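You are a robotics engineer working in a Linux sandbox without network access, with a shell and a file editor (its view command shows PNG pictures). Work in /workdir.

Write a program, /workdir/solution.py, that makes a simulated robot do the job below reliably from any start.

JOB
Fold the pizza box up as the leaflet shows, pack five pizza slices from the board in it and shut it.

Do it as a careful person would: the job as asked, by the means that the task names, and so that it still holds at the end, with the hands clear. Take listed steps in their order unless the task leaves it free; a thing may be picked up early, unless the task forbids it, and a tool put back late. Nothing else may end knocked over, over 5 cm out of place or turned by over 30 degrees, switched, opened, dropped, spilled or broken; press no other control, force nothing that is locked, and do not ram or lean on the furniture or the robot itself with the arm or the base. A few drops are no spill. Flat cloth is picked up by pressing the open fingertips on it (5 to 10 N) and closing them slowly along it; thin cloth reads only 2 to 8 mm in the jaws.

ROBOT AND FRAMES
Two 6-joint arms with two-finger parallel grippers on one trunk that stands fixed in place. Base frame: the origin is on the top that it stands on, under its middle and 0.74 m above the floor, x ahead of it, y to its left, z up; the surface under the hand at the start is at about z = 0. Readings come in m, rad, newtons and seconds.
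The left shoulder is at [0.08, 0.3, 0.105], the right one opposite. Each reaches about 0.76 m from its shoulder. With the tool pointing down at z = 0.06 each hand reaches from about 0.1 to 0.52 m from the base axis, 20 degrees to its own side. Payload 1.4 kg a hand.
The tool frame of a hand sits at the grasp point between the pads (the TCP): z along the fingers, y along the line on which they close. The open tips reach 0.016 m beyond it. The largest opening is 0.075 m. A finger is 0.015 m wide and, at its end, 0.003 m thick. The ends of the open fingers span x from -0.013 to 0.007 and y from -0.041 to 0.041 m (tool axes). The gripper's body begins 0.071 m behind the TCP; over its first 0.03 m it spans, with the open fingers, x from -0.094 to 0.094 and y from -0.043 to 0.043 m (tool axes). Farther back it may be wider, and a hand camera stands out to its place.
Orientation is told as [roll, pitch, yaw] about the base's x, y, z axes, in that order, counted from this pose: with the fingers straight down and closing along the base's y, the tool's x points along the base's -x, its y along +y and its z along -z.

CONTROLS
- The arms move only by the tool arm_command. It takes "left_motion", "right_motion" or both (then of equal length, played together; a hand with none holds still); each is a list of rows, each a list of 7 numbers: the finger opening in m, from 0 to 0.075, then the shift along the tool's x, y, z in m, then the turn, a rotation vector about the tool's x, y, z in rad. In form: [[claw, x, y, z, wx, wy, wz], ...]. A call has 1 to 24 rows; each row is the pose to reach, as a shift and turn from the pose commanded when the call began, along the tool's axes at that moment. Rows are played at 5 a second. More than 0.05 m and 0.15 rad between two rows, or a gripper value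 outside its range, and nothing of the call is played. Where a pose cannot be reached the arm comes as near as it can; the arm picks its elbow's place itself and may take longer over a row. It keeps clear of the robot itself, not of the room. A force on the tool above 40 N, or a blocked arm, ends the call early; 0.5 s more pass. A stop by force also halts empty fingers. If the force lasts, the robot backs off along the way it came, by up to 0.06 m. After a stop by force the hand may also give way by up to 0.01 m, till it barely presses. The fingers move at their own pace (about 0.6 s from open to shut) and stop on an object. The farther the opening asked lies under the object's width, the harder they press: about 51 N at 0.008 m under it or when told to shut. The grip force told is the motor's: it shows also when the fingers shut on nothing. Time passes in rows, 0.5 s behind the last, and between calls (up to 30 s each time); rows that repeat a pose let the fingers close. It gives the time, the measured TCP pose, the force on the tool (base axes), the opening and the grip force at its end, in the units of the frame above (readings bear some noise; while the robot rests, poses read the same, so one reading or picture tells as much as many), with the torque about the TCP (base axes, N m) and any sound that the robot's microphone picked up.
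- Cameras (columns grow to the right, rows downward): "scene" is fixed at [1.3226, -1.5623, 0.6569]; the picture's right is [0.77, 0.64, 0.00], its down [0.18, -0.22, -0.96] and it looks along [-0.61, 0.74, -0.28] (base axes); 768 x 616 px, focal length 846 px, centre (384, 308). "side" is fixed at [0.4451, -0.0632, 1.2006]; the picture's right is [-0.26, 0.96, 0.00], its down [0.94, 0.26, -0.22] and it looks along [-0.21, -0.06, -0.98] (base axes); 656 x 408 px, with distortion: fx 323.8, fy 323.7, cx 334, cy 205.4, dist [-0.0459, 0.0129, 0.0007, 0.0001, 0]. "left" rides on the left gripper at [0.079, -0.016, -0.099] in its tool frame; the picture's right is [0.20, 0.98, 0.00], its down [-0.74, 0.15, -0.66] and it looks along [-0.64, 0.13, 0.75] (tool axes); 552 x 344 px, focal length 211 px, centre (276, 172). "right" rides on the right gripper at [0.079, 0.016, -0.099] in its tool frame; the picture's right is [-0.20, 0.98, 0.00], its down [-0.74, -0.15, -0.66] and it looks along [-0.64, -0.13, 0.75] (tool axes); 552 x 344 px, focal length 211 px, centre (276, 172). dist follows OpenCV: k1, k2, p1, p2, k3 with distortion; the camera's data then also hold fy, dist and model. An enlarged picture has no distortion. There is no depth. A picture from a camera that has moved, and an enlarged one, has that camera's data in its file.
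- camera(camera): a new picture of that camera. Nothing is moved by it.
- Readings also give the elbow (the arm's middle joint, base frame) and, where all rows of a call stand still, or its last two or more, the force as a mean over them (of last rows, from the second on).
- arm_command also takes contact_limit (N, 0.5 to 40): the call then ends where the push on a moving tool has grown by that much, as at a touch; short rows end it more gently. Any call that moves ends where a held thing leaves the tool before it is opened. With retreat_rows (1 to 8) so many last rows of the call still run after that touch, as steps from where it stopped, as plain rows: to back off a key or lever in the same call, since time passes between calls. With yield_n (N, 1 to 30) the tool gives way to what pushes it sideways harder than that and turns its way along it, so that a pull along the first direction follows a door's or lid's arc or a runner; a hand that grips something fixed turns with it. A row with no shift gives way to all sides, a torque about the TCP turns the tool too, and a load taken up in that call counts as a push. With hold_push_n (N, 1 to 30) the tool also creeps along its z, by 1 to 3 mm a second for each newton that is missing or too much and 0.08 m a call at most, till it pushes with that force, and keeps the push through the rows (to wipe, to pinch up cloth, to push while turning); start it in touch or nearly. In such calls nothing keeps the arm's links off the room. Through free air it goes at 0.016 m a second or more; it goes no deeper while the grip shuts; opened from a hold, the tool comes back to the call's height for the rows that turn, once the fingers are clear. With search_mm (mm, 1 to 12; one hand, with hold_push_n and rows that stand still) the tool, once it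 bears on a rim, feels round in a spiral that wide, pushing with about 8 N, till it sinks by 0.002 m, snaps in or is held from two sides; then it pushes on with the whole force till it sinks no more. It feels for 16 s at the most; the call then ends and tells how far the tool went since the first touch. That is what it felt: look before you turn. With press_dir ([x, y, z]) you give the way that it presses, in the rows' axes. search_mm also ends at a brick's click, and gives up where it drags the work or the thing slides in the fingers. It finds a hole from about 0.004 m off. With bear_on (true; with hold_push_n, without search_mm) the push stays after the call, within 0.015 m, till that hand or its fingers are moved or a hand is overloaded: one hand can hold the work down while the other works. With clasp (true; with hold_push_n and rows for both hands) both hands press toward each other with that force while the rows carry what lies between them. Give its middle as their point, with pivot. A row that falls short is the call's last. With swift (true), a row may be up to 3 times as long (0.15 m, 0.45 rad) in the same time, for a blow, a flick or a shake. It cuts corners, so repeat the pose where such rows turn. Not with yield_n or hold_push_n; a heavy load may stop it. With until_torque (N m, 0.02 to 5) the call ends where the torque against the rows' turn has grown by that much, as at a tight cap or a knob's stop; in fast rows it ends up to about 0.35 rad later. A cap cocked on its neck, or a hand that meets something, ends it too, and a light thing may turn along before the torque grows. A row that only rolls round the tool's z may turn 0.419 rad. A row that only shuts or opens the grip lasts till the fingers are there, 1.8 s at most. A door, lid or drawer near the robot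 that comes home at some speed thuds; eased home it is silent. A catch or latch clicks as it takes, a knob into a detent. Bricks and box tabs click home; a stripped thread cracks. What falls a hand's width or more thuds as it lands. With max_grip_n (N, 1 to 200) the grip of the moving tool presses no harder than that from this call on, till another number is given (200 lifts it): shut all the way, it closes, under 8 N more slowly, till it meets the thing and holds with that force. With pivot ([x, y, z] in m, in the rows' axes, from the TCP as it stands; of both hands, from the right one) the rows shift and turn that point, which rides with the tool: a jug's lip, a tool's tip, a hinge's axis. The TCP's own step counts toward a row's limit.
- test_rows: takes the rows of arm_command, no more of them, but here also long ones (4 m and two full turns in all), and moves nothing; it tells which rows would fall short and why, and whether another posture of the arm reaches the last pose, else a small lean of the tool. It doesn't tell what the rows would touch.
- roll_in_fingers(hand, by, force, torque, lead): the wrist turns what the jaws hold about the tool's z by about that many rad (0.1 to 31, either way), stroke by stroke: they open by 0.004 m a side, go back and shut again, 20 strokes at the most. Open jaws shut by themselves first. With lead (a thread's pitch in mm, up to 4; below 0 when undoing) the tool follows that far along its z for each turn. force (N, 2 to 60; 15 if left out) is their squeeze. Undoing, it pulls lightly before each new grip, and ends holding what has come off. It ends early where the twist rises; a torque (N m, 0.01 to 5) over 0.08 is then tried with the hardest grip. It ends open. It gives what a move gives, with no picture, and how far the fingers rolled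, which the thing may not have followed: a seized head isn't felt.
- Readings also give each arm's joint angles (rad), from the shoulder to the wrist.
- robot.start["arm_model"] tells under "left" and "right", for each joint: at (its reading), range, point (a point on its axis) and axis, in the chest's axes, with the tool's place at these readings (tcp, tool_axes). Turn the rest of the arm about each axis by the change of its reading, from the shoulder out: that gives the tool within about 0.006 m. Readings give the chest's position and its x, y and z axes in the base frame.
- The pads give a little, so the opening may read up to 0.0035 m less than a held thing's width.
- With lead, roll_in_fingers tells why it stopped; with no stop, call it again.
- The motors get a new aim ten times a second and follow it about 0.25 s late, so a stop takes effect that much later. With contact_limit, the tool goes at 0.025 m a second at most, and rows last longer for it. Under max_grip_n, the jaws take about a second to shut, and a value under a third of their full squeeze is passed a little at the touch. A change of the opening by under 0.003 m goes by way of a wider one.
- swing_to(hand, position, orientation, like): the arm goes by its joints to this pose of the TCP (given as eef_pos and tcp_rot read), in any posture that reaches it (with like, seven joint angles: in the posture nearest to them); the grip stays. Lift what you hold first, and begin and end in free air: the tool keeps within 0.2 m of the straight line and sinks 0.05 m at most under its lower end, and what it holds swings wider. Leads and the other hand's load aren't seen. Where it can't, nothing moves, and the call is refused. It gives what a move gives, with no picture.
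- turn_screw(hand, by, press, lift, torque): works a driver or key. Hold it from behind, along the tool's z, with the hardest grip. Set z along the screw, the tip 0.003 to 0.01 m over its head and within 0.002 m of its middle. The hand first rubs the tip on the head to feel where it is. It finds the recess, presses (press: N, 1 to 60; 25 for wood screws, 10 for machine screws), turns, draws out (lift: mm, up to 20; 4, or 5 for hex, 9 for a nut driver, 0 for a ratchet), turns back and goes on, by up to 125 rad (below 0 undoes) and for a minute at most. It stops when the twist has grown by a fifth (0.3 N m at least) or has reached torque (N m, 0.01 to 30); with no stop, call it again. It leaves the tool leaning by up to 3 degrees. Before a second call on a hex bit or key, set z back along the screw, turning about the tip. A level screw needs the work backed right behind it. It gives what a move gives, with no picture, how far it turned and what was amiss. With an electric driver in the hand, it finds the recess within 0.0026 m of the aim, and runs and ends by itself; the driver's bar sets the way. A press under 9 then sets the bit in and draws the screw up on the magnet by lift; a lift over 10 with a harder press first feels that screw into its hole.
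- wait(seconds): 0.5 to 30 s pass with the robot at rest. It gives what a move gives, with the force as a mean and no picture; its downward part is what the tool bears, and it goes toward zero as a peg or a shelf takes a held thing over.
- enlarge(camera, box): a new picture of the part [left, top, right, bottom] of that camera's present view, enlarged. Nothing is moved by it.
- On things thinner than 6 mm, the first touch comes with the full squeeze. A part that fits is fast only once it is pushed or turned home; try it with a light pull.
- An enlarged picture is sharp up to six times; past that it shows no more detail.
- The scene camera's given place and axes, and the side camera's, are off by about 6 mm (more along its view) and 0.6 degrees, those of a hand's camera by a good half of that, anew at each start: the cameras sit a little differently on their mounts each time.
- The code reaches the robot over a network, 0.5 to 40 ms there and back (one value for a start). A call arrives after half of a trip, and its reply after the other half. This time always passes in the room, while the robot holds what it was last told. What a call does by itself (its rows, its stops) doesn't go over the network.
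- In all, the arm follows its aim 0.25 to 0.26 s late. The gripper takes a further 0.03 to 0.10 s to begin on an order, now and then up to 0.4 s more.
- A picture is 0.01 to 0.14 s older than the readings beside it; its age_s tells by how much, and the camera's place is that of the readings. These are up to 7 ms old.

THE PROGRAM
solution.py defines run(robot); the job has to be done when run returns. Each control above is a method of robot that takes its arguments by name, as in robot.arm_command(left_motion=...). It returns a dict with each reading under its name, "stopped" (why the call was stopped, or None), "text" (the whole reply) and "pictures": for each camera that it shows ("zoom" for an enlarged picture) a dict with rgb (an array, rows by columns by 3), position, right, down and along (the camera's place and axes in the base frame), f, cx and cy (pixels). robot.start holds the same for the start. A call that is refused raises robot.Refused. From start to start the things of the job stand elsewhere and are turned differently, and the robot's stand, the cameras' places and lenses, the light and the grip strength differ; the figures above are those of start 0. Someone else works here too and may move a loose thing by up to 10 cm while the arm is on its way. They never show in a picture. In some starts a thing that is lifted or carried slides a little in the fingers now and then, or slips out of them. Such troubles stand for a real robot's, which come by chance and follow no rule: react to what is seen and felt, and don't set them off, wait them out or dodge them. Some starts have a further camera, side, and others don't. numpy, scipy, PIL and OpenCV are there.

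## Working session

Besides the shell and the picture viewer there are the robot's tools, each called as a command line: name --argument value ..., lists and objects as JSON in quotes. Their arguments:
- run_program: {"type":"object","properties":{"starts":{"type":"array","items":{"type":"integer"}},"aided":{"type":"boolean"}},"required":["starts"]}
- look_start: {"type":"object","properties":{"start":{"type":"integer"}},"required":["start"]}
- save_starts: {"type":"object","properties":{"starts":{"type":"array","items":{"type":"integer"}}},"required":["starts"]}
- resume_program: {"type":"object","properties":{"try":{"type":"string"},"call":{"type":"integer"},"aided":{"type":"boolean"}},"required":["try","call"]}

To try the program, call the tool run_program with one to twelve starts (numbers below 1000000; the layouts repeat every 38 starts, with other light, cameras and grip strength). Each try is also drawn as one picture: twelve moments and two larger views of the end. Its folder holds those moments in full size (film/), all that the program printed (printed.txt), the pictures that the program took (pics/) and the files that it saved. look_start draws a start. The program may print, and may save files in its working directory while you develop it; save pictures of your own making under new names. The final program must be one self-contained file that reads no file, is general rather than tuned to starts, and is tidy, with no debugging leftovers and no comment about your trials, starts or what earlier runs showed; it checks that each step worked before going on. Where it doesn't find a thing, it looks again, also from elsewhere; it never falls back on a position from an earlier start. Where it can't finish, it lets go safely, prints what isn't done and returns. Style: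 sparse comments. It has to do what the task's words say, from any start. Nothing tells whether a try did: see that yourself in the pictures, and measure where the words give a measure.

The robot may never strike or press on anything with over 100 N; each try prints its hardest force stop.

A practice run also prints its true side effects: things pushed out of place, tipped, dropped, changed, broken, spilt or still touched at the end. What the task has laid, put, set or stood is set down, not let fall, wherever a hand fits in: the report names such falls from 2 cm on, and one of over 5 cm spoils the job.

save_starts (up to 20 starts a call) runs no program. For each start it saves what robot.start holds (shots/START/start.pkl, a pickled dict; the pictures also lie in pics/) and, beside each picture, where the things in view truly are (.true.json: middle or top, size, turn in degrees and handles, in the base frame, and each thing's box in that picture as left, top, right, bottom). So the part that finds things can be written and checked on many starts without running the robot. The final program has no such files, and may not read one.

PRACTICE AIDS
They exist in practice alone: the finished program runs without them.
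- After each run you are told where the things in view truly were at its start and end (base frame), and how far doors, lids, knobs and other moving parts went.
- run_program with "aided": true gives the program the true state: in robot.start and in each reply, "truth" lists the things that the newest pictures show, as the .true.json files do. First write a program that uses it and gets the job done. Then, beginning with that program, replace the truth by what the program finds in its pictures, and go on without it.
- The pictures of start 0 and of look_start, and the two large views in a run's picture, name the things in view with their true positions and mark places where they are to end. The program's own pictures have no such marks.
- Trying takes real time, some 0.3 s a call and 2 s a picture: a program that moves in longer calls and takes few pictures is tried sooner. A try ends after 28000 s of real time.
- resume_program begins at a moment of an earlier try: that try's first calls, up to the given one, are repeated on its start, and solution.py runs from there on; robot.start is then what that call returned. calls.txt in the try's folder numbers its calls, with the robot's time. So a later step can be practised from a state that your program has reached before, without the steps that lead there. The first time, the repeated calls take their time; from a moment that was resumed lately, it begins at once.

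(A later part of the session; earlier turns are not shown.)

```bash
cd /workdir && cat src/ops.py
```

```text
# The ways to work the card, all in the box's frame. Angles are in degrees here.
WIDTH = {'side': 0.0492, 'wing': 0.0411, 'flap': 0.0413, 'inner': 0.0537}
PLACES = {'side': (0, -0.04, 0.04), 'wing': (-0.215, -0.235, -0.195), 'flap': (0, -0.04, 0.04, -0.08, 0.08),
          'inner': (0, -0.035, 0.035, -0.07, 0.07)}


def kind(name):
    return name.rstrip('+-')


def sign(name):
    return -1 if name[-1] == '-' else 1


def frames_at(angles):
    return panel_frames({name: rad(a) for name, a in angles.items()})


def span(a, b, step):
    return np.linspace(a, b, 2 + int(abs(b - a) / step))


def toward(angle):
    return vec(math.cos(rad(angle)), 0, math.sin(rad(angle)))


def behind(edge, spot, normal):
    """Where a fingertip has to be to bear on a panel at the spot, or with its pad on the panel's edge."""
    return spot - max(0, (spot - edge) @ normal) * normal


class Move:
    """Steps played in one go, which leave these angles. With feel, a touch-down. With aside, the other hand's fingertips go to
    these places (x, z). With pinches, card has to be in the jaws at the end."""

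    def __init__(self, *steps, feel=None, aside=(), pinches=False, leaves=None, **options):
        self.steps, self.feel, self.aside, self.pinches, self.leaves, self.options = steps, feel, aside, pinches, leaves or {}, options


class Until:
    """Runs of moves, played one after another till the robot passes the test. A stop by force only ends its run."""

    def __init__(self, test, *runs):
        self.test, self.runs = test, runs
        self.steps = [step for move in runs[0] for step in move.steps]


def yields(limit):
    return lambda rig, hand: rig.now[hand + '_force'][2] < limit


class Way:
    """One way to do a job: its moves, what speaks against it, the spots that need the table under them, and the card's sweep."""

    def __init__(self, *moves, cost=0.0, ground=(), sweep=(), hands=HANDS, pitch=None):
        self.hands, self.pitch = hands, pitch
        self.moves, self.cost, self.ground, self.sweep = moves, cost, np.reshape(ground, (-1, 3)), np.reshape(sweep, (-1, 4))
        self.steps = [s for m in moves for s in m.steps]
        self.Ts = np.array([s.T for s in self.steps])
        self.spans = np.array([s.span for s in self.steps])


def outline_balls(angles, names, radius):
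    frames = frames_at(angles)
    points = [apply(frames[n], np.insert(MARK_XY[MARK_PANEL == NAMES.index(n)][::4], 2, 0, 1)) for n in names]
    return np.insert(np.vstack(points), 3, radius, 1)


@functools.cache
def panel_sweep(name):
    names = [n + name[-1] for n in ('ear', 'heel')] if kind(name) == 'side' else [name]
    return np.vstack([outline_balls({name: a}, names, 0.002) for a in (30, 60, 100, 140)])


class Crease:
    """A place on a crease that lies on the table, with one fingertip inside of it and one outside."""

    def __init__(self, name, s, flip):
        panel = PANELS['rim' if name == 'inner' else name]
        self.along, self.out = panel['axis'], np.cross(Z, panel['axis'])
        self.point = panel['point'] * (1, 1, 0) + s * np.abs(self.along)
        self.width, self.flip = WIDTH[kind(name)], flip

    def step(self, inside, roll, width, jaw=None, press=0, lift=0.0, push=0):
        anchor = self.point - inside * self.out + (THICK + lift) * Z
        R = turn(self.along, rad(roll)) @ axes(-Z, self.flip * self.out)
        return Step(tip_pose(anchor, R, -self.flip * width / 2), width if jaw is None else jaw, -press * Z - push * self.out, anchor, width)

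    def across(self, inside, roll, bite):
        s = min(0.99, (inside * math.sin(rad(roll)) + bite) / self.width)
        return inside * math.cos(rad(roll)) + self.width * math.sqrt(1 - s * s)


def lever(name, s, flip, rest, dip, top=48):
    """One fingertip pins the card inside the crease; the other squeezes the panel's edge and rolls it up."""
    c = Crease(name, s, flip)
    bite = c.width * math.sin(rad(max(0, rest)))
    inside = min(0.028, 0.07 - c.width * math.cos(rad(rest)))
    first = np.interp(rest, (3, 12), (-dip, -0.5))
    press, grip = (OPT.get('press', 25), OPT.get('grip', 16)) if rest < 12 else (22, 13)

    def rolled(roll):
        r = max(0, roll)
        return c.step(inside, roll, c.across(inside, roll, bite), 0, press * np.interp(r, (4, 20, 48), (1, 0.72, 0.6)), 0.003 * math.sin(rad(r)), 6 - r / 10)

    last = c.across(inside, top, bite)
    return Way(Move(c.step(inside, first, OPEN, lift=0.02 + bite)),
               Move(c.step(inside, first, OPEN), feel=(0, -flip * OPEN / 2, TIP)),
               Move(c.step(inside, first, OPEN, press=press)),
               Move(rolled(first), rest=2, max_grip_n=grip),
               Move(*map(rolled, np.r_[np.arange(first, 9, OPT.get('rate', 3))[1:], np.linspace(9, top, OPT.get('late', 7))]), rest=1),
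               Move(c.step(inside, top, last, OPEN, 3), c.step(inside, top - 10, OPEN, lift=0.004), c.step(inside, 15, OPEN, lift=0.01),
                    c.step(0.01, 0, OPEN, lift=0.06)),
               cost=abs(dip - 3.3) / 4, ground=[c.point - inside * c.out, c.point + c.width * c.out], sweep=panel_sweep(name))


def press_over(name, s, flip, rest, top, roll):
    """One fingertip pins the card; the other presses a raised panel nearly flat, so that it springs back to upright."""
    c = Crease(name, s, flip)
    inside = min(c.width - 0.006, 0.067 - c.width * math.cos(rad(rest)))
    most = min(top, roll + deg(math.acos((OPT.get('spare', 0.0) - inside * math.cos(rad(roll))) / c.width)))
    bite = c.width * math.sin(rad(rest))
    first, last = c.across(inside, roll, bite), inside * math.sin(rad(most)) / math.sin(rad(most - roll)) + 0.001

    def at(r, width, press):
        return c.step(inside, r, width, press=press, lift=0.003 * math.sin(rad(r)))

    return Way(Move(c.step(inside, 0, OPEN, lift=0.02 + bite)),
               Move(c.step(inside, 0, OPEN), feel=(0, -flip * OPEN / 2, TIP)),
               Move(at(0, c.across(inside, 0, bite), 12), *[at(r, c.across(inside, r, bite), 18 - r / 8) for r in span(0, roll, 7)[1:]],
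                    *[at(roll, w, 12) for w in span(first, last, 0.005)[1:]], max_grip_n=OPT.get('crush', 25), rest=OPT.get('linger', 24)),
               Move(*[at(roll * (1 - k), last + k * (0.066 - last), 6) for k in np.linspace(0, 1, 10)[1:]],
                    c.step(inside - 0.008, 0, OPEN, lift=0.005), c.step(inside - 0.008, 0, OPEN, lift=c.width + 0.012),
                    leaves={name: sprung(most - 14)}),
               cost=(top - most) / 20 + roll / 100, ground=[c.point - inside * c.out], sweep=panel_sweep(name))


def flatten(name, s, flip, rest, top):
    """One fingertip pins the card beyond a raised panel's reach; the other lays the panel flat, so that it springs back to square."""
    c = Crease(name, s, flip)
    inside = min(c.width + 0.004, 0.068 - c.width * math.cos(rad(rest)))

    def outer(angle, share):
        return vec(inside, 0, -THICK / 2) + THICK / 2 * toward(angle - 90) + share * c.width * toward(angle)

    def at(angle, press, share=1.0):
        roll = share * min(deg(math.atan2(*outer(a, 0.7)[::-2])) for a in (angle, angle - 25))
        tip = outer(angle, 0) @ toward(angle - 90) / math.sin(rad(angle - roll))
        return c.step(inside, roll, max(tip, outer(angle, 1) @ toward(roll)), press=press, lift=0.003 * math.sin(rad(roll)))

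    return Way(Move(c.step(inside, 0, OPEN, lift=0.015 + c.width)),
               Move(c.step(inside, 0, OPEN), feel=(0, -flip * OPEN / 2, TIP)),
               Move(*[at(rest, 14, k) for k in (0, 0.5)], *[at(a, np.interp(a, (120, 165), (14, 20))) for a in span(rest, top, 7)],
                    max_grip_n=30, rest=5),
               Move(*[at(a, 8) for a in span(top, 75, 15)[1:]], at(70, 4, 0.5), c.step(inside - 0.008, 0, OPEN, lift=0.005),
                    c.step(inside - 0.008, 0, OPEN, lift=c.width + 0.012), leaves={name: sprung(top)}),
               ground=[c.point - inside * c.out], sweep=panel_sweep(name))


def sprung(angle):
    """Where a crease comes to rest after it was bent this far."""
    return 0.59 * (angle - 15)


def turn_ear(name, flip, lean, side, now, top):
    """Pinches an ear from above and turns it in past square, so that it springs back to square."""
    end, out = np.sign(PANELS[name]['point'][0]), sign(name)
    R = turn(Z, rad(lean)) @ axes(-out * Y, flip * Z)
    grip = tip_pose(vec(end * (0.1198 if R[0, 0] * end > 0 else 0.1108), out * 0.161, THICK / 2), R)

    def at(angle, jaw=0.0, lift=0.0, wall=np.clip(side, 78, 82)):
        T = frames_at({'side' + name[-1]: wall, name: angle})[name] @ grip
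        return Step(shifted(T, -lift * T[:3, 2]), jaw, span=max(jaw, THICK))

    rest = max(now, 0.55 * top)
    return Way(Move(at(now, 0.04, 0.035, side)),
               Move(at(now, 0.04, 0, side), rest=1),
               Move(at(now, 0, 0, side), rest=4, max_grip_n=OPT.get('pinch', 40), pinches=True),
               Move(*map(at, span(now, top, 8)), rest=OPT.get('dwell', 6), leaves={name: top}),
               Move(*map(at, span(top, rest, 8)[1:]), at(rest, 0.025), at(rest, 0.025), at(rest, 0.025, 0.04), leaves={name: rest}),
               cost=abs(lean) / 40)


FINGER_EDGE = np.vstack([np.linspace((x0, 0, 0), (x1, 0, -0.048), 25) for x0, x1 in ((0.0065, 0.007), (-0.004, -0.052))])


def tuck(name, flip, pitch, side, now, top):
    """The inner finger sweeps an ear round. Then the jaws squeeze it against its side wall, so that it springs back to square."""
    end, out = np.sign(PANELS[name]['point'][0]), sign(name)
    R = turn(Y, rad(pitch)) @ axes(-Z, flip * out * Y)
    edge = FINGER_EDGE @ R.T
    lead = (-end * edge[edge[:, 2] < 0.019, 0]).max()
    arm, wall, first = 0.03, 0.1265 + 0.042 * math.cos(rad(side)), min(now, 75) - 25

    def at(ahead, inner, outer, lift=0.0, push=0.0):
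        tip = vec(end * (0.0758 + ahead + lead), out * inner, 0.028 + lift)
        return Step(tip_pose(tip, R, -flip * (outer - inner) / 2), outer - inner, -out * push * Y)

    def sweep(e, lift=0.0, hinge=None):
        radius = np.interp(e, (0, 60, 115), (0.044 - 0.6 * lead, 0.042, arm))
        hinge = hinge or np.interp(e, (first, first + 35, 115), (wall + 0.008, 0.131, 0.128))
        c, s = math.cos(rad(e)), math.sin(rad(e))
        inner = hinge - radius * s
        outer = max(inner + 0.02, np.interp(e, (95, 125), (wall + 0.013, 0.134)))
        return at(radius * c + 0.0015 * s, inner, outer, lift, np.interp(e, (5, 25, 50, 75), (0, 2, 2, 0)) * (now < 20))

    jaw = THICK + arm * math.tan(rad(180 - top))
    squeeze = [at(-arm, 0.106 + k * (0.022 - jaw), 0.132 - 0.004 * k) for k in np.linspace(0, 1, 4)]
    return Way(Move(sweep(first, 0.036)),
               Move(sweep(first), *map(sweep, span(first, 125, 11)[1:]), squeeze[0], pace=0.015, rest=1, max_grip_n=OPT.get('nip', 15)),
               Move(*squeeze[1:], rest=7, leaves={name: top}),
               Move(at(-arm, 0.104, wall + 0.01), at(-arm, 0.1, wall + 0.014), *map(sweep, (100, 80)), sweep(62, 0, wall + 0.008),
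                    sweep(62, 0.036, wall + 0.008), pace=0.018, leaves={name: sprung(top)}),
               cost=0.8 + abs(pitch) / 50 + 60 * (lead - 0.007))


def wall_spot(front, curl, reach, s):
    """A spot on the outside of the inner wall."""
    bend = min(0.85 * curl, 45 + curl / 4)
    return apply(frames_at({'front': front, 'rim': bend, 'inner': curl - bend})['inner'], (0.1348 + reach, s, 0))


def raise_front(s, flip, front, curl, tilt):
    """The shut fingers scoop the inner wall's edge up and swing it on round the front wall's crease."""
    R = axes(toward(270 - tilt), flip * toward(-tilt))

    def step(tip, push=0, up=0):
        return Step(tip_pose(tip, R, -flip * 0.003), 0, -push * X + up * Z)

    def swung(by):
        crease = vec(0.079, s, 0)
        return crease + turn(-Y, rad(by)) @ (tips[-1] - crease)

    edge, most = wall_spot(front, curl, 0.047, s), OPT.get('swing', 38)
    start = vec(edge[0] + 0.014, s, max(0.006 * math.sin(rad(tilt)), edge[2] - 0.022))
    tips = np.array([wall_spot(front + k * (41 - front), curl + k * max(0, 35 - curl), 0.047, s) for k in np.linspace(0, 1, 9)]) - (0.003, 0, 0.02)
    tips[:, 2] = np.maximum(tips[:, 2], start[2] + 0.001)
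    return Way(Move(step(start + 0.04 * toward(90 - tilt) + 0.02 * Z)),
               Move(step(start), feel=(0, flip * 0.003, TIP) if start[2] < 0.0031 else None),
               Move(step(start + 0.001 * Z), *[step(tip, 5, 4 - k / 2) for k, tip in enumerate(tips)], pace=0.01, rest=1),
               Move(*[step(swung(by), 5) for by in span(0, most, 6)[1:]], pace=0.01, rest=6),
               Move(*[step(swung(by), max(0, by / 8)) for by in span(most, -10, 12)[1:]], step(swung(-10) + 0.035 * X + 0.01 * Z),
                    step(swung(-10) + 0.04 * X + 0.04 * Z), pace=0.02, leaves={'front': 35}),
               cost=(30 - tilt) / 30, ground=[vec(0.07, s, 0), start])


def lock_front(s, flip, front, curl, tilt, slant):
    """The leading fingertip pushes the front wall against the held side and rides the inner wall over and down.
    Then the jaws pinch both walls and work the tabs over the floor till they click."""
    def step(tip, tilt, width, push=0, press=0, jaw=None):
        R = turn(toward(-tilt), rad(slant)) @ axes(toward(270 - tilt), flip * toward(-tilt))
        return Step(tip_pose(tip, R, -flip * width / 2), width if jaw is None else jaw, -push * X - press * Z, tip, width)

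    def spot(f, c, reach=None):
        root, tip = wall_spot(f, c, 0, s), wall_spot(f, c, reach or np.interp(c, (100, 135), (0.03, 0.04)), s)
        return root + (tip - root) * (min(1, (0.077 - root[2]) / (tip[2] - root[2])) if tip[2] > 0.077 else 1)

    def pushing(f, off=0.0):
        lean = np.interp(f, (60, 88), (tilt, 0))
        tip = behind(wall_spot(f, curl, 0.048, s), spot(f, curl, 0.03 - 0.012 * bent), toward(193 - lean)) + (0.003 + off) * toward(90 * bent)
        return step(tip, lean, wide, *((0, 0) if off else (np.interp(f, (front, 90), (1, 5)) + 3 * bent, 12 * bent)))

    def folding(c, f=90):
        c = max(c, curl + 12 * bent)
        tip, lean = spot(f, c) + np.interp(c, (60, 90), (0.002, 0)) * X, np.interp(c, (110, 150), (0, -5))
        width = min(wide, np.interp(c, (80, 100, 130), (0.06, 0.02, 0)) + (vec(0.0805, s, 0.052) - tip) @ toward(-lean))
        push = np.interp(c, (60, 120), (5, 3)) * np.interp(f, (85, 90), (0, 1))
        return step(tip, lean, width, push, np.interp(c, (min(curl, 55), 60, 120, 160), (2, 10, 10, 4)))

    def astride(z):
        return step(home - 0.012 * X + z * Z, 0, 0.034)

    def pinch(lean=0, press=0):
        return step(home, lean, 0.01, 2, press, 0)

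    def rock(press, grip):
        return [Move(*[pinch(lean, press) for lean in (0, -15, -15, 5, 5, -15, -15, 5, 5, 0)], rest=1, max_grip_n=grip)]

    nearly, home = front > 75 and curl > 150, spot(90, 180)
    wide, bent, curl = 0.056, np.interp(curl, (55, 90), (0, 1)), min(curl, 120)
    front = min(front - 12 * (1 - bent), 55 + 25 * bent)
    start = pushing(front, 0.022)
    sweep = [(*wall_spot(90, c, 0.05, v), 0.006) for c in range(0, 180, 15) for v in np.linspace(-0.12, 0.12, 17)]
    down = [folding(c) for c in span(100, 135, 6)[1:]]
    ease = [folding(76, 88), folding(76, 88), *[folding(c, 85) for c in (76, 84, 92, 92, 80, 80, 88, 96, 100, 100)]]
    folds = [Move(astride(0.06)), Move(astride(0), rest=1)] if nearly else [
        Move(Step(shifted(start.T, 0.04 * Z), wide)),
        Move(start, rest=1),
        Move(*map(pushing, span(front, 90, 6)), pace=0.008, rest=2, max_grip_n=200),
        Move(*map(folding, span(min(curl + 5, 70), 75, 6)), pace=0.005, rest=1),
        Until(yields(18), [Move(*map(folding, (80, 84, 88, 92, 92, 80, 80, 88, 96, 96, 84, 84, 92, 96, 100)), pace=0.005, rest=2)],
              *[[Move(*ease, pace=0.008, rest=2)]] * 3),
        Until(yields(20), [Move(*down, rest=1)], *[[Move(*ease, *down, pace=0.012, rest=1)]] * 3),
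        Move(*map(folding, span(135, 160, 7)[1:]), rest=1)]
    return Way(*folds,
               Until(lambda rig, hand: rig.clicks >= 2, [Move(pinch(-5), rest=5)],
                     rock(0, 200), rock(8, 14), rock(0, 30), rock(10, 8), rock(10, 200), rock(8, 14)),
               Move(pinch(), *map(astride, (0, 0, 0, 0.06)), max_grip_n=200),
               cost=(20 - tilt) / 30 + abs(s) * 5 + abs(abs(slant) - OPT.get('slant', 0)) / OPT.get('sl', 20), ground=[vec(0.07, s, 0)], sweep=sweep)


# Where each slice is lowered across the box, and where it is then slid to, up to its neighbour.
BERTHS = [(-0.078, -0.086), (-0.022, -0.044), (0.02, -0.002), (0.064, 0.04), (0.091, 0.083)]
PITCHES = (0, 15, -15, 28, -28)


def slice_grip(pitch, flip):
    return tip_pose(vec(0, 0, 0.009), axes(-Z, flip * X) @ turn(Y, rad(pitch)))


def lay_slice(berth, pitch, flip, hands):
    """Slides a slice up to the last one with the fingertips just above that, and lets it settle."""
    def at(v, lift, jaw=0.0):
        return Step(pose((-0.003, v, THICK + lift), turn(Z, math.pi / 2)) @ slice_grip(pitch, flip), jaw, span=max(jaw, 0.038))

    (first, last), low = BERTHS[berth], 0.012 if berth else 0.001
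    return Way(Move(at(first, 0.07)),
               Move(at(first, 0.028), rest=1),
               Move(at(first, low), at(first, low), at(last, low), pace=0.006, rest=2),
               Move(*[at(last, low, 0.048)] * 3, at(last, 0.04, 0.048), at(last, 0.07, 0.048), pace=0.015),
               cost=abs(pitch) / 40, ground=[vec(0, last, 0)], hands=hands, pitch=pitch)


def lid_angles(total, rest=(0, 0)):
    """How the back wall's crease and the lid's share a turn, from where they rest."""
    lid = max(total - 89, rest[1] + 12 * np.clip((total - sum(rest)) / (101 - rest[0]), 0, 1) ** 2)
    return {'back': total - lid, 'lid': lid}


@functools.cache
def lid_sweep(top):
    return np.vstack([outline_balls({**lid_angles(total), 'flap': 65, 'wing+': 88, 'wing-': 88}, ('lid', 'flap', 'wing+', 'wing-'), 0.002)
                      for total in span(12, top, 8)])


def raise_lid(wing, flip, first, top, pitches):
    """Pinches a wing lightly, so that it can turn in the fingers, and raises the back wall and the lid by it."""
    def at(total, jaw=0, back=0.0):
        pin = apply(frames_at({**lid_angles(total), wing: 93})[wing], (-0.213, sign(wing) * 0.15, THICK / 2))
        up = toward(90 - np.interp(total, (0, top), pitches))
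        return Step(tip_pose(pin + (back - 0.009) * up, axes(-up + 0.05 * sign(wing) * Y, flip * Y)), jaw)

    rest = max(first, 0.5 * (top - 25))
    return Way(Move(at(first, 0.04, 0.04)),
               Move(at(first, 0.04), rest=1),
               Move(at(first), rest=4, max_grip_n=15, pinches=True),
               Move(*map(at, span(first, top, 6)[1:]), rest=6, leaves=lid_angles(top)),
               Move(*map(at, span(top, rest, 8)[1:]), at(rest, 0.036), at(rest, 0.036), at(rest, 0.036, 0.05), leaves={'back': rest, 'lid': 0}),
               cost=(95 - top) / 25 + abs(pitches[0]) / 100, sweep=lid_sweep(top))


# The fingertips that keep the box from sliding while the lid is swung over, and their way from there round the flap (x, z).
STOP = (0.0845, 0.03)
STEER = [(0.105, 0.035), (0.113, 0.112), (0.088, 0.107), (0.078, 0.094), (0.069, 0.086), (0.06, 0.083)]
AJAR, SHUT = {'back': 84, 'lid': 67}, {'back': 88, 'lid': 93, 'flap': 93}


def shut_lid(s, flip, rest, flap, tilts, lean):
    """The rear finger swings the lid over; the other hand steers the flap in behind the front wall."""
    def lid_spot(total, reach):
        return apply(frames_at(lid_angles(total, rest))['lid'], (-0.1282 - reach, s, 0))

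    def pushing(total, force=2, off=0.0):
        tilt = np.interp(total, (40, 100, 150), tilts)
        R = turn(X, -flip * rad(lean)) @ turn(Y, -rad(tilt)) @ axes(-Z, flip * X)
        # The flap's tip must stay short of the front finger, or the lid wedges between the jaws.
        most = (0.061 - 0.041 * toward(180 - total - flap) @ toward(tilt)) / max(0.1, toward(180 - total) @ toward(tilt))
        reach = max(0.1495 - most, np.interp(total - rest[1], (60, 92, 160), (0.123, 0.088, 0.112)))
        rear = behind(lid_spot(total, 0.1495), lid_spot(total, reach), toward(tilt))
        rear -= np.interp(total, (0, 60), (0.012, 0)) * Z
        rear += max(0, 0.004 - rear[2]) * Z + off * toward(np.interp(total, (90, 150), (180, 110)))
        return Step(tip_pose(rear, R, -flip * OPEN / 2), OPEN, force * toward(90 - total), rear)

    def steer(deeper, again=True):
        anew = [Move(pushing(159, 3), pace=0.008, rest=1), Move(aside=[(0.115, 0.085)], pace=0.012)]
        return anew * again + [Move(aside=STEER[again:-1] + [np.subtract(STEER[-1], (deeper, 0))], pace=0.008, rest=2),
                               Move(pushing(163, 4), pace=0.004, rest=1),
                               Move(aside=[(0.061 - deeper, 0.07)], pace=0.004, rest=1),
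                               Move(pushing(167, 5), pace=0.004, rest=2)]

    def close(*deeper, again=True):
        return [Until(yields(12), steer(deeper[0], again), *map(steer, deeper[1:])),
                Move(aside=[(0.075, 0.072), (0.115, 0.085)], pace=0.012),
                Move(pushing(174, 9), pushing(180, 12), pace=0.004, rest=15),
                Move(pushing(180, 0), pushing(175, 0), pace=0.003),
                Move(pushing(159, 0), pace=0.008, rest=3)]

    first = min(sum(rest), 150)
    near = pushing(first, 0, 0.022)
    free = min(Space(card_slabs(np.eye(4), {**{n: rad(a) for n, a in lid_angles(t, rest).items()}, 'flap': rad(flap)}))
               .clearance(hand_balls(pushing(t).T, OPEN)[FINGERS:]).min() for t in span(max(first, 60), 160, 15))
    return Way(Move(Step(shifted(near.T, -0.05 * near.T[:3, 2]), OPEN)),
               Move(near, rest=1),
               Move(*map(pushing, span(first, max(first, 120), 6)), pace=0.018, leaves=lid_angles(120)),
               Move(*[pushing(t, 3) for t in span(max(first, 120), 159, 5)[1:]], pace=0.01, rest=2, leaves=AJAR),
               Until(lambda rig, hand: rig.sees_shut({**AJAR, 'flap': flap}),
                     close(0, 0.005, -0.004, again=False), close(0.005, 0), close(-0.003, 0.008)),
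               Move(pushing(159, 0, 0.03)),
               cost=abs(lean) / 40 + abs(s) * 5 + (25 - tilts[1]) / 40 + (100 * max(0, 0.015 - free) if free > 0.004 else np.inf),
               sweep=lid_sweep(160))
```

```bash
cd /workdir && cat src/jobs.py src/packer.py
```

```text
OPT = {}


BASE_SPOTS = [(u, v) for u in (-0.045, 0, 0.04) for v in (-0.07, 0, 0.07)]
LOCK_SPOTS = [(u, v) for u in (-0.048, -0.03, -0.005) for v in (-0.08, -0.04, 0, 0.04, 0.08)]
FLAT_SPOTS = BASE_SPOTS + [(u, v) for u in (-0.18, -0.105, 0.105, 0.155) for v in (-0.06, 0, 0.06)]


def crease_ways(make, name, *options):
    return lambda: [make(name, s, flip, *args) for s in PLACES[kind(name)] for flip in (1, -1) for args in options]


def pry_ways(name, now):
    return crease_ways(lever, name, *[(now, dip) for dip in ((3.3, 2.4, 4.2) if now < 4 else (3.3,))])


def ear_ways(name, side, now, tops):
    def make():
        ways = [tuck(name, flip, pitch, side, now, tops[0] + {'ear': -6, 'heel': 8}[kind(name)]) for flip in (1, -1) for pitch in (0, 20, -20) if now >= 40]
        for flip, lean, top in itertools.product((1, -1), (0, 15, -15), tops):
            ways.append(turn_ear(name, flip, lean, side, now, top))
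            ways[-1].cost += (tops[0] - top) / 40
        return ways
    return make


def front_ways(make, front, curl, *leans):
    return lambda: [make(s, flip, front, curl, *lean) for s in PLACES['inner'] for flip in (1, -1) for lean in itertools.product(*leans)]


def slice_ways(berth, picks):
    return lambda: [lay_slice(berth, pitch, flip, hands) for pitch in PITCHES for flip in (1, -1)
                    for hands in [[hand for hand in HANDS if (hand, pitch) in picks]] if hands]


def lid_ways(now):
    return lambda: [raise_lid(wing, flip, now, top, pitches) for wing in ('wing+', 'wing-') for flip, top, pitches in (
        (1, 95, (0, 55)), (1, 85, (0, 45)), (1, 85, (20, 45)), (1, 65, (0, 25)), (1, 65, (-15, 25)), (1, 65, (20, 25)),
        (-1, 65, (0, 50)), (-1, 65, (20, 50)))]


def shut_ways(rest, flap):
    return lambda: [shut_lid(s, flip, rest, flap, tilts, lean) for s in (0.02, -0.02, 0.05, -0.05, 0.075, -0.075) for flip in (1, -1)
                    for tilts in ((28, 25, 20), (25, 10, 10), (22, 0, 0)) for lean in (0, 12, 25, -15)]


def coming_jobs(angles, latched, packed, picks):
    """What is left to do, in the leaflet's order, with the angles that each job is expected to meet."""
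    a, jobs = dict(angles), []

    def add(name, rank, make, busy, *holds, **after):
        jobs.append(Job(name, rank, a, after, make, busy, holds, optional=name[0] in ('flatten', 'tuck') or name == ('raise', 'lid')))
        a.update(after)

    def raise_panel(name, rank, busy, enough, square=0, top=170):
        if a[name] < 33:
            add(('pry', name), rank, pry_ways(name, a[name]), busy, **{name: 45})
        if a[name] < enough:
            add(('press', name), rank, crease_ways(press_over, name, *[(a[name], top, roll) for roll in (32, 40, 48)]), busy, **{name: 76})
        if a[name] < square:
            add(('flatten', name), rank, crease_ways(flatten, name, (a[name], OPT.get('top', 171))), busy, **{name: 91})

    if not latched:
        wall = ['front', 'rim', 'inner', 'ear+', 'ear-']
        for s in '+-':
            if max(a['ear' + s], a['heel' + s]) < 25:
                raise_panel('side' + s, 0, [n + s for n in ('side', 'ear', 'heel')], 60, OPT.get('square', 80))
        for name in ('ear+', 'ear-', 'heel+', 'heel-'):
            busy = [n + name[-1] for n in ('side', kind(name))]
            enough, top = OPT.get(kind(name), {'ear': (79, 156), 'heel': (84, 161)}[kind(name)])
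            if a[name] < 40:
                add(('crack', name), 1, ear_ways(name, a['side' + name[-1]], a[name], (top, 120, 90)), busy, FLAT_SPOTS, **{name: 55})
            if a[name] < enough:
                add(('tuck', name), 1, ear_ways(name, a['side' + name[-1]], a[name], (top + 4 * (a[name] > 0.95 * enough),)), busy, FLAT_SPOTS, **{name: 87})
        if a['front'] < 26:
            if a['front'] < 5 and a['rim'] + a['inner'] < OPT.get('curl', 17):
                add(('pry', 'inner'), 2, pry_ways('inner', a['rim'] + a['inner']), wall[:3], rim=22)
            add(('raise', 'front'), 3, front_ways(raise_front, a['front'], a['rim'] + a['inner'], (30, 20)), wall, [p for p in BASE_SPOTS if p[0] >= 0], front=38, rim=25)
        add(('lock', 'front'), 3, front_ways(lock_front, a['front'], a['rim'] + a['inner'], (20, 8), (0, 14, -14, 26, -26)), wall, *OPT.get('lockhold', ('side', LOCK_SPOTS)),
            **dict.fromkeys(wall + ['side+', 'side-'], 90))
    if a['lid'] < 30:
        for name in ('wing+', 'wing-'):
            raise_panel(name, 4, [name], 58, 87)
        raise_panel('flap', 4, ['flap'], 55, top=OPT.get('flap', 130))
    top = ['back', 'lid', 'flap', 'wing+', 'wing-']
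    if a['back'] + a['lid'] < 12:
        add(('raise', 'lid'), 5, lid_ways(a['back'] + a['lid']), top, [p for p in BASE_SPOTS if p[0] <= 0], back=25)
    for berth, pick in enumerate(picks, packed):
        jobs.append(Job((f'pack{berth}', 'slice'), 6, a, {}, slice_ways(berth, pick), picks=pick))
    if a['back'] + a['lid'] < 174:
        add(('shut', 'lid'), 7, shut_ways((a['back'], a['lid']), np.clip(a['flap'], 55, 85)), top + ['front', 'rim', 'inner'], 'stop', back=90, lid=90)
    return jobs


def ready_jobs(jobs):
    first = {}
    for job in jobs:
        if job.rank == jobs[0].rank:
            first.setdefault(job.name[1], job)
    return list(first.values())


EYE, GAZE = vec(0.079, 0, -0.099), vec(-0.31, 0, 0.95)
SIGHTS = [(roll, turn(Y, -rad(lean)) @ turn(X, rad(side)) @ turn(Z, rad(roll)) @ DOWN)
          for roll in range(-100, 101, 25) for lean in (-15, 0, 12, 24, 36) for side in (-20, 0, 20)]


SURVEYS = [((0.4, 0.5, 50), (0.42, 0.24, 0), (0.3, 0.05, -75)), ((0.15, 0.6, 75), (0.58, 0.35, 0), (0.5, 0.0, -50), (0.15, 0.12, -100))]
PORTIONS = len(BERTHS)
ATTEMPTS = {'pry': 18, 'press': 8, 'flatten': 3, 'crack': 8, 'tuck': 4, 'raise': 8, 'lock': 8, 'shut': 8, 'drag': 40}


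class Stuck(Exception):
    """The work can't go on."""


class Watcher(Hands):
    """Keeps track of the box and the pizza with the cameras."""

    def peer(self, hand, target, distance, roll=0, tilt=20):
        """Takes the hand's camera to where it sees the target past the fingers, and gives its picture, or None."""
        w, chain = self.world, self.world.chain[hand]
        facing = turn(Z, math.atan2(*(target[:2] - chain.base)[::-1]))
        options = [(abs(r - roll) / 60 + abs(deg(math.acos(-(R @ GAZE)[2])) - tilt) / 40 + 3 * (k - 1),
                    pose(target - facing @ R @ (k * distance * GAZE + EYE), facing @ R)) for r, R in SIGHTS for k in (1, 1.25, 1.5)]
        cost, Ts = (np.array(a) for a in zip(*options))
        q, room = w.reach(hand, Ts)
        things = Space([TABLE_SLAB] + card_slabs(w.box(), w.folds()) + self.site.slabs(), POST_BALLS)
        clear = ((i, balls) for i in [i for i in np.argsort(cost) if room[i] > 0.15][:40] for balls in [arm_balls(chain, q[i], OPEN)]
                 for free in [things.clearance(balls)] if free.min() > 0.003 and free[:len(HAND_BALLS)].min() > 0.03)
        for i, balls in itertools.islice(clear, 4):
            try:
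                self.make_room(other(hand), balls)
                if self.route(hand, Step(Ts[i], OPEN), effort=15):
                    self.travel(hand, Step(Ts[i], OPEN))
                    return self.view(hand)
            except Snag:
                return self.recover()

    def nearest(self, point):
        return sorted(HANDS, key=lambda hand: abs(np.linalg.norm(self.world.chain[hand].base - point[:2]) - 0.3))

    def glances(self, target, distance, hands):
        """Pictures of a spot from one place after another."""
        for hand, roll, farther in ((0, 0, 1), (0, 60, 1.2), (1, 0, 1.2), (0, -60, 1), (1, -50, 1.4)):
            view = self.peer(hands[hand], target, distance * farther, roll * (1 if hands[hand] == 'left' else -1), 15)
            if view:
                yield view

    def fixed_views(self, around, half):
        return [self.view(camera, around, half) for camera in self.fixed]

    def survey(self, spots):
        views = self.fixed_views((0.3, 0.22, 0), 0.45) + self.fixed_views((0.3, -0.22, 0), 0.45)
        for hand, s in zip(HANDS, (1, -1)):
            views += [self.peer(hand, vec(x, s * y, 0), 0.38, s * roll, 30) for x, y, roll in spots]
        return [view for view in views if view]

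    def get_bearings(self):
        """Finds the blank, learns the errors of arms and cameras on it, and finds the pizza and the table."""
        w, views = self.world, [View(camera, picture, self.now) for camera, picture in self.robot.start['pictures'].items()]
        for spots in SURVEYS:
            views += self.survey(spots)
            if find_blank(w, views):
                break
        else:
            raise Stuck('the box was not found')
        self.find_pizza(views)
        spots = apply(w.box(), [(u, v, 0) for u in (-0.13, 0.08) for v in (-0.09, 0.09)])
        for hand in self.nearest(w.x)[::-1]:
            order = np.argsort(np.abs(np.linalg.norm(spots[:, :2] - w.chain[hand].base, axis=1) - 0.3))
            for spot, roll, tilt in zip(spots[order[[0, 1, 0, 2]]], (0, 75, -75, 0), (20, 25, 25, 42)):
                view = self.peer(hand, spot, 0.21, roll, tilt)
                settle(w, [view] if view else [])
        self.find_pizza()
        self.site.table, self.site.half = find_table(w, views, self.site.board)
        self.look(None, [w.folds()], [])

    def pizza_views(self):
        middle = self.site.board[:3, 3]
        if np.linalg.norm(middle) < 2:
            for k, view in enumerate(self.glances(middle, 0.32, self.nearest(middle))):
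                yield [view] + self.fixed_views(middle, 0.4) * (k == 1)
        for spots in SURVEYS:
            yield self.survey(spots)

    def find_pizza(self, views=()):
        """Looks the board over, and then farther afield, till all slices that aren't packed are found."""
        site, seen, sightings = self.site, [], []
        for batch in itertools.chain([views] * bool(views), self.pizza_views()):
            seen += batch
            sightings += [(worth * (0.6 if view.camera == 'scene' else 1), T, view) for view in batch
                          for worth, T in find_slices(self.world, view, vec(0.3, 0), 0.8, BOARD[2])]
            places = [T[:3, 3] for _, T in distinct([s[:2] for s in sightings])]
            if places or np.linalg.norm(site.board[:3, 3]) < 2:
                near = site.board[:3, 3] if np.linalg.norm(site.board[:3, 3]) < 2 else np.median(places, 0)
                site.board = find_board(self.world, seen, near)
            found = [s for worth, T, view in sightings for s in ([(worth, T)] if outside(site.board, BOARD, T[:3, 3]) < 0 else
                                                                 find_slices(self.world, view, T[:3, 3], 0.07, 0.002))]
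            site.slices = [T for _, T in distinct(found) if self.berth_of(T) not in range(self.packed)]
            if len(site.slices) + self.packed >= PORTIONS:
                break
        if not site.slices:
            raise Stuck('no more pizza was found')
        site.slices = site.slices[:PORTIONS - self.packed]

    def berth_of(self, T):
        """The number of the place in the box that this slice lies in, if any."""
        T = inv(self.world.box()) @ T
        off = np.abs(np.array(BERTHS)[:, 1] - T[1, 3])
        if off.min() < 0.023 and abs(T[0, 3]) < 0.03 and abs(T[0, 1]) > 0.85:
            return off.argmin()

    def slices_in_box(self, view):
        box = self.world.box()
        return [s for s in find_slices(self.world, view, box[:3, 3], 0.17, THICK) if outside(box, vec(0.079, 0.126), s[1][:3, 3]) < 0]

    def check_packed(self, hand):
        """Counts the slice just laid, unless it is seen to lie astray."""
        found, target = [], apply(self.world.box(), (0, BERTHS[self.packed][1] * 0.7, 0.02))
        for view in itertools.chain([self.view(hand)], itertools.islice(self.glances(target, 0.22, (hand, other(hand))), 2)):
            found = distinct(found + self.slices_in_box(view))
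            berths = [self.berth_of(T) for _, T in found]
            if self.packed in berths:
                break
        else:
            if any(berth not in range(self.packed) and self.picks(T) for berth, (_, T) in zip(berths, found)):
                raise Snag('the slice lies astray')
        self.packed += 1

    def check_slice(self, hand, piece):
        found = [T for _, T in find_slices(self.world, self.view(hand), piece[:3, 3], 0.1, piece[2, 3])
                 if gap(T, piece)[0] < 0.026 and abs(T[:3, 1] @ piece[:3, 1]) > 0.95]
        if not found:
            raise Snag('the slice is not where it was')
        return found[0] @ flat_pose(0, 0, math.pi * (found[0][:3, 1] @ piece[:3, 1] < 0))

    def check_box(self, hand):
        w, views = self.world, [self.view(hand)]
        before = w.box()
        if best_of(w, views, [(0, 0.003, NAMES)])[1] < 25:
            views += self.fixed_views(before[:3, 3] + 0.03 * Z, 0.3)
            if not best_of(w, views, [(0, 0.003, NAMES)])[0]:
                raise Snag('the box is not where it was')
        if gap(before, w.box())[0] > 0.015:
            raise Snag('the box has moved')
        return w.box()

    def sees_shut(self, otherwise):
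        """Whether the pictures show the lid shut rather than at these angles."""
        w, fits = self.world, []
        views = [self.view(hand) for hand in HANDS] + self.fixed_views(w.box()[:3, 3] + 0.06 * Z, 0.28)
        before = w.state(views)
        for angles in (otherwise, SHUT):
            w.restore(before)
            w.bend(angles, 0.06)
            merit = best_of(w, views, [(0, 0.005, NAMES), (0, 0.015, NAMES)])[1]
            down = abs(deg(w.fold('back')) - 88) < 7 and deg(w.fold('back') + w.fold('lid')) > 174
            fits.append((merit * (down == (angles is SHUT)), w.state()))
        shut = bool(fits[1][0] > 1.3 * fits[0][0] + 100)
        w.restore(fits[shut][1])
        OPT['merits'] = [round(f[0]) for f in fits]
        return shut

    def look(self, hand, likely, doubtful):
        """Brings the estimate of the box up to date, with more pictures till the doubtful folds are sure."""
        w = self.world
        for name, angle in w.folds().items():
            if not (name in LOCKED and locked(w.folds())):
                w.assume(w.index(name), angle, 0.06 if name in ('back', 'lid') and locked(w.folds()) else 0.03 * (abs(angle) > 0.02))

        def middle(names):
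            frames = w.frames()
            return np.mean([apply(frames[NAMES.index(name)], (*PANELS[name]['outline'].mean(0), 0)) for name in names], 0)

        views = [self.view(hand)] * bool(hand) + self.fixed_views(middle(['base', 'back', *doubtful[:1]]), 0.3) if hand else []
        target = middle(['base', *doubtful[:1] * 2])
        hands = (hand, other(hand)) if hand else self.nearest(target)
        before, more = w.state(), self.glances(target, 0.22, hands)
        for attempt in range(5):
            sure = study(w, views[-5:], likely, doubtful, attempt > 0) if views else None
            if sure is not None and (attempt >= 3 or all(s > 0.85 for names, s in sure.items() if set(names) & set(doubtful))):
                return
            views += itertools.islice(more, 1)
            if sure is None and attempt == 1:
                views += self.fixed_views(target, 0.45)
            w.restore(before)
        raise Stuck('the box was lost from sight')

    def recover(self, busy=None, top=0.0):
        """Puts back a slice that is still held, opens both hands and backs them off the work, the busy one to this height."""
        if self.carrying and self.width(self.carrying) > 0.025:
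            with contextlib.suppress(Snag):
                self.put_back()
        for hand in sorted(HANDS, key=lambda h: h == self.holding):
            T, jaw = self.tool(hand), min(OPEN, self.width(hand) + 0.02)
            back = -0.035 * T[:3, 2] + 0.025 * Z
            rise = (top - apply(T, (0, 0, TIP))[2]) * (hand == busy)
            if rise > 0 or hand == self.holding or self.space(hand).clearance(self.balls(hand))[:FINGERS].min() < 0.012:
                self.rebase(hand, jaw)
                with contextlib.suppress(Snag):
                    self.move(hand, *[Step(shifted(T, d), jaw) for d in (0 * Z, 0 * Z, back, back + max(0, rise - back[2]) * Z)], max_grip_n=200)
        self.holding = self.carrying = None


class Packer(Watcher):
    """Decides what is to do next, does it, and looks at what came of it."""

    def __init__(self, robot):
        super().__init__(robot)
        self.attempts, self.setbacks = collections.Counter(), collections.Counter()
        self.pick_lists, self.cramped = {}, set()
        self.latched = self.stocked = False

    def angles(self):
        return {name: deg(angle) for name, angle in self.world.folds().items()}

    def spent(self, job):
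        return self.attempts[job.name] >= ATTEMPTS.get(job.name[0], 8)

    def picks_of(self, piece):
        key = (len(self.site.slices), piece.tobytes())
        if key not in self.pick_lists or any(pick[1] is not piece for pick in self.pick_lists[key].values()):
            self.pick_lists[key] = self.picks(piece)
        return self.pick_lists[key]

    def jobs(self):
        self.site.slices.sort(key=lambda T: (T[2, 3] > 0.006 or not self.picks_of(T), not handy(self.picks_of(T)), -len(self.picks_of(T))))
        picks = [self.picks_of(T) for T in self.site.slices]
        picks[1:] = [pick if handy(pick) else {(self.nearest(T[:3, 3])[0], 0): None} for pick, T in zip(picks[1:], self.site.slices[1:])]
        jobs = coming_jobs(self.angles(), self.latched, self.packed, picks)
        for job in jobs:
            if job.name not in self.cramped and self.attempts[job.name] < 2:
                job.holds = job.holds[:1]
        return [job for job in jobs if not (job.optional and self.spent(job))]

    def work(self):
        while jobs := self.jobs():
            if jobs[0].rank >= 6 and self.packed < PORTIONS and not (self.stocked and self.site.slices):
                self.let_go()
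                self.find_pizza()
                self.stocked = True
                continue
            if jobs[0].rank == 6 and not handy(jobs[0].picks) and self.attempts['shift', self.packed] < 3:
                self.shift_slice()
                continue
            ready = [job for job in ready_jobs(jobs) if not self.spent(job)]
            if not ready or self.attempts['drag', 'box'] >= ATTEMPTS['drag']:
                raise Stuck('the step "%s %s" did not succeed' % jobs[0].name)
            choice = self.choose([job for job in ready if self.setbacks[job.name] < 3])
            if choice:
                self.attempt(*choice)
            else:
                self.move_box(jobs, ready)

    def attempt(self, job, hand, way, *how):
        (verb, panel), before, snagged = job.name, self.world.folds(), False
        self.attempts[job.name] += 1
        self.clicks = 0
        try:
            self.perform(job, hand, way, *how)
            if job.picks:
                self.check_packed(hand)
        except Snag:
            snagged, self.stocked = True, False
            self.recover(hand, way.sweep[:, 2].max(initial=0.05) + 0.015)
        if verb == 'shut' and self.sees_shut({'back': 43, 'lid': 48, 'flap': deg(before['flap'])}):
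            return
        doubtful = {'slice': [], 'lid': ['lid'] + ['flap'] * (verb == 'shut')}.get(panel, [panel])
        doubtful += ['side' + panel[-1]] * (kind(panel) in ('ear', 'heel')) + ['side+', 'ear+', 'side-', 'ear-'] * (verb == 'lock')
        if verb == 'lock' and self.clicks >= 2:
            self.latched, doubtful = True, []
            self.world.latch()
        if snagged or not job.picks:
            hoped = {**before, **{name: rad(a) for name, a in job.after.items() if verb != 'shut'}}
            self.look(hand, [before, self.world.folds(), hoped], doubtful)
        chain = next((names for names in CHAINS if panel in names), ())
        gain = sum(self.world.fold(name) - before[name] for name in chain)
        if (snagged if job.picks else gain < rad(3) or verb in ('lock', 'shut')):
            self.tries[job.name] += 1
            self.setbacks[job.name] += 1

    def shift_slice(self):
        self.attempts['shift', self.packed] += 1
        try:
            self.bring_nearer(self.site.slices[0])
            self.stocked = False
        except NoPlace:
            self.attempts['shift', self.packed] += 3
        except Snag:
            self.stocked = False
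            self.recover()

    def move_box(self, jobs, ready):
        before, shun = self.world.folds(), any(self.setbacks[job.name] >= 3 for job in ready)
        self.attempts['drag', 'box'] += 1
        self.setbacks.clear()
        try:
            self.look(self.relocate(jobs, ready, shun), [before], [])
        except NoPlace:
            for job in ready * (not shun):
                self.cramped.add(job.name)
                self.attempts[job.name] += 8 if job.optional else 2
        except Snag:
            self.recover()
            self.look(None, [before], ['side+', 'side-'] * (not self.latched))


def run(robot):
    packer = Packer(robot)
    try:
        packer.get_bearings()
        packer.work()
        print('The box is folded, packed and shut.')
    except (Stuck, Snag) as reason:
        print(f'Not done: {reason}; {packer.packed} of {PORTIONS} slices are packed.')
    with contextlib.suppress(Snag):
        packer.let_go()
    packer.recover()
```

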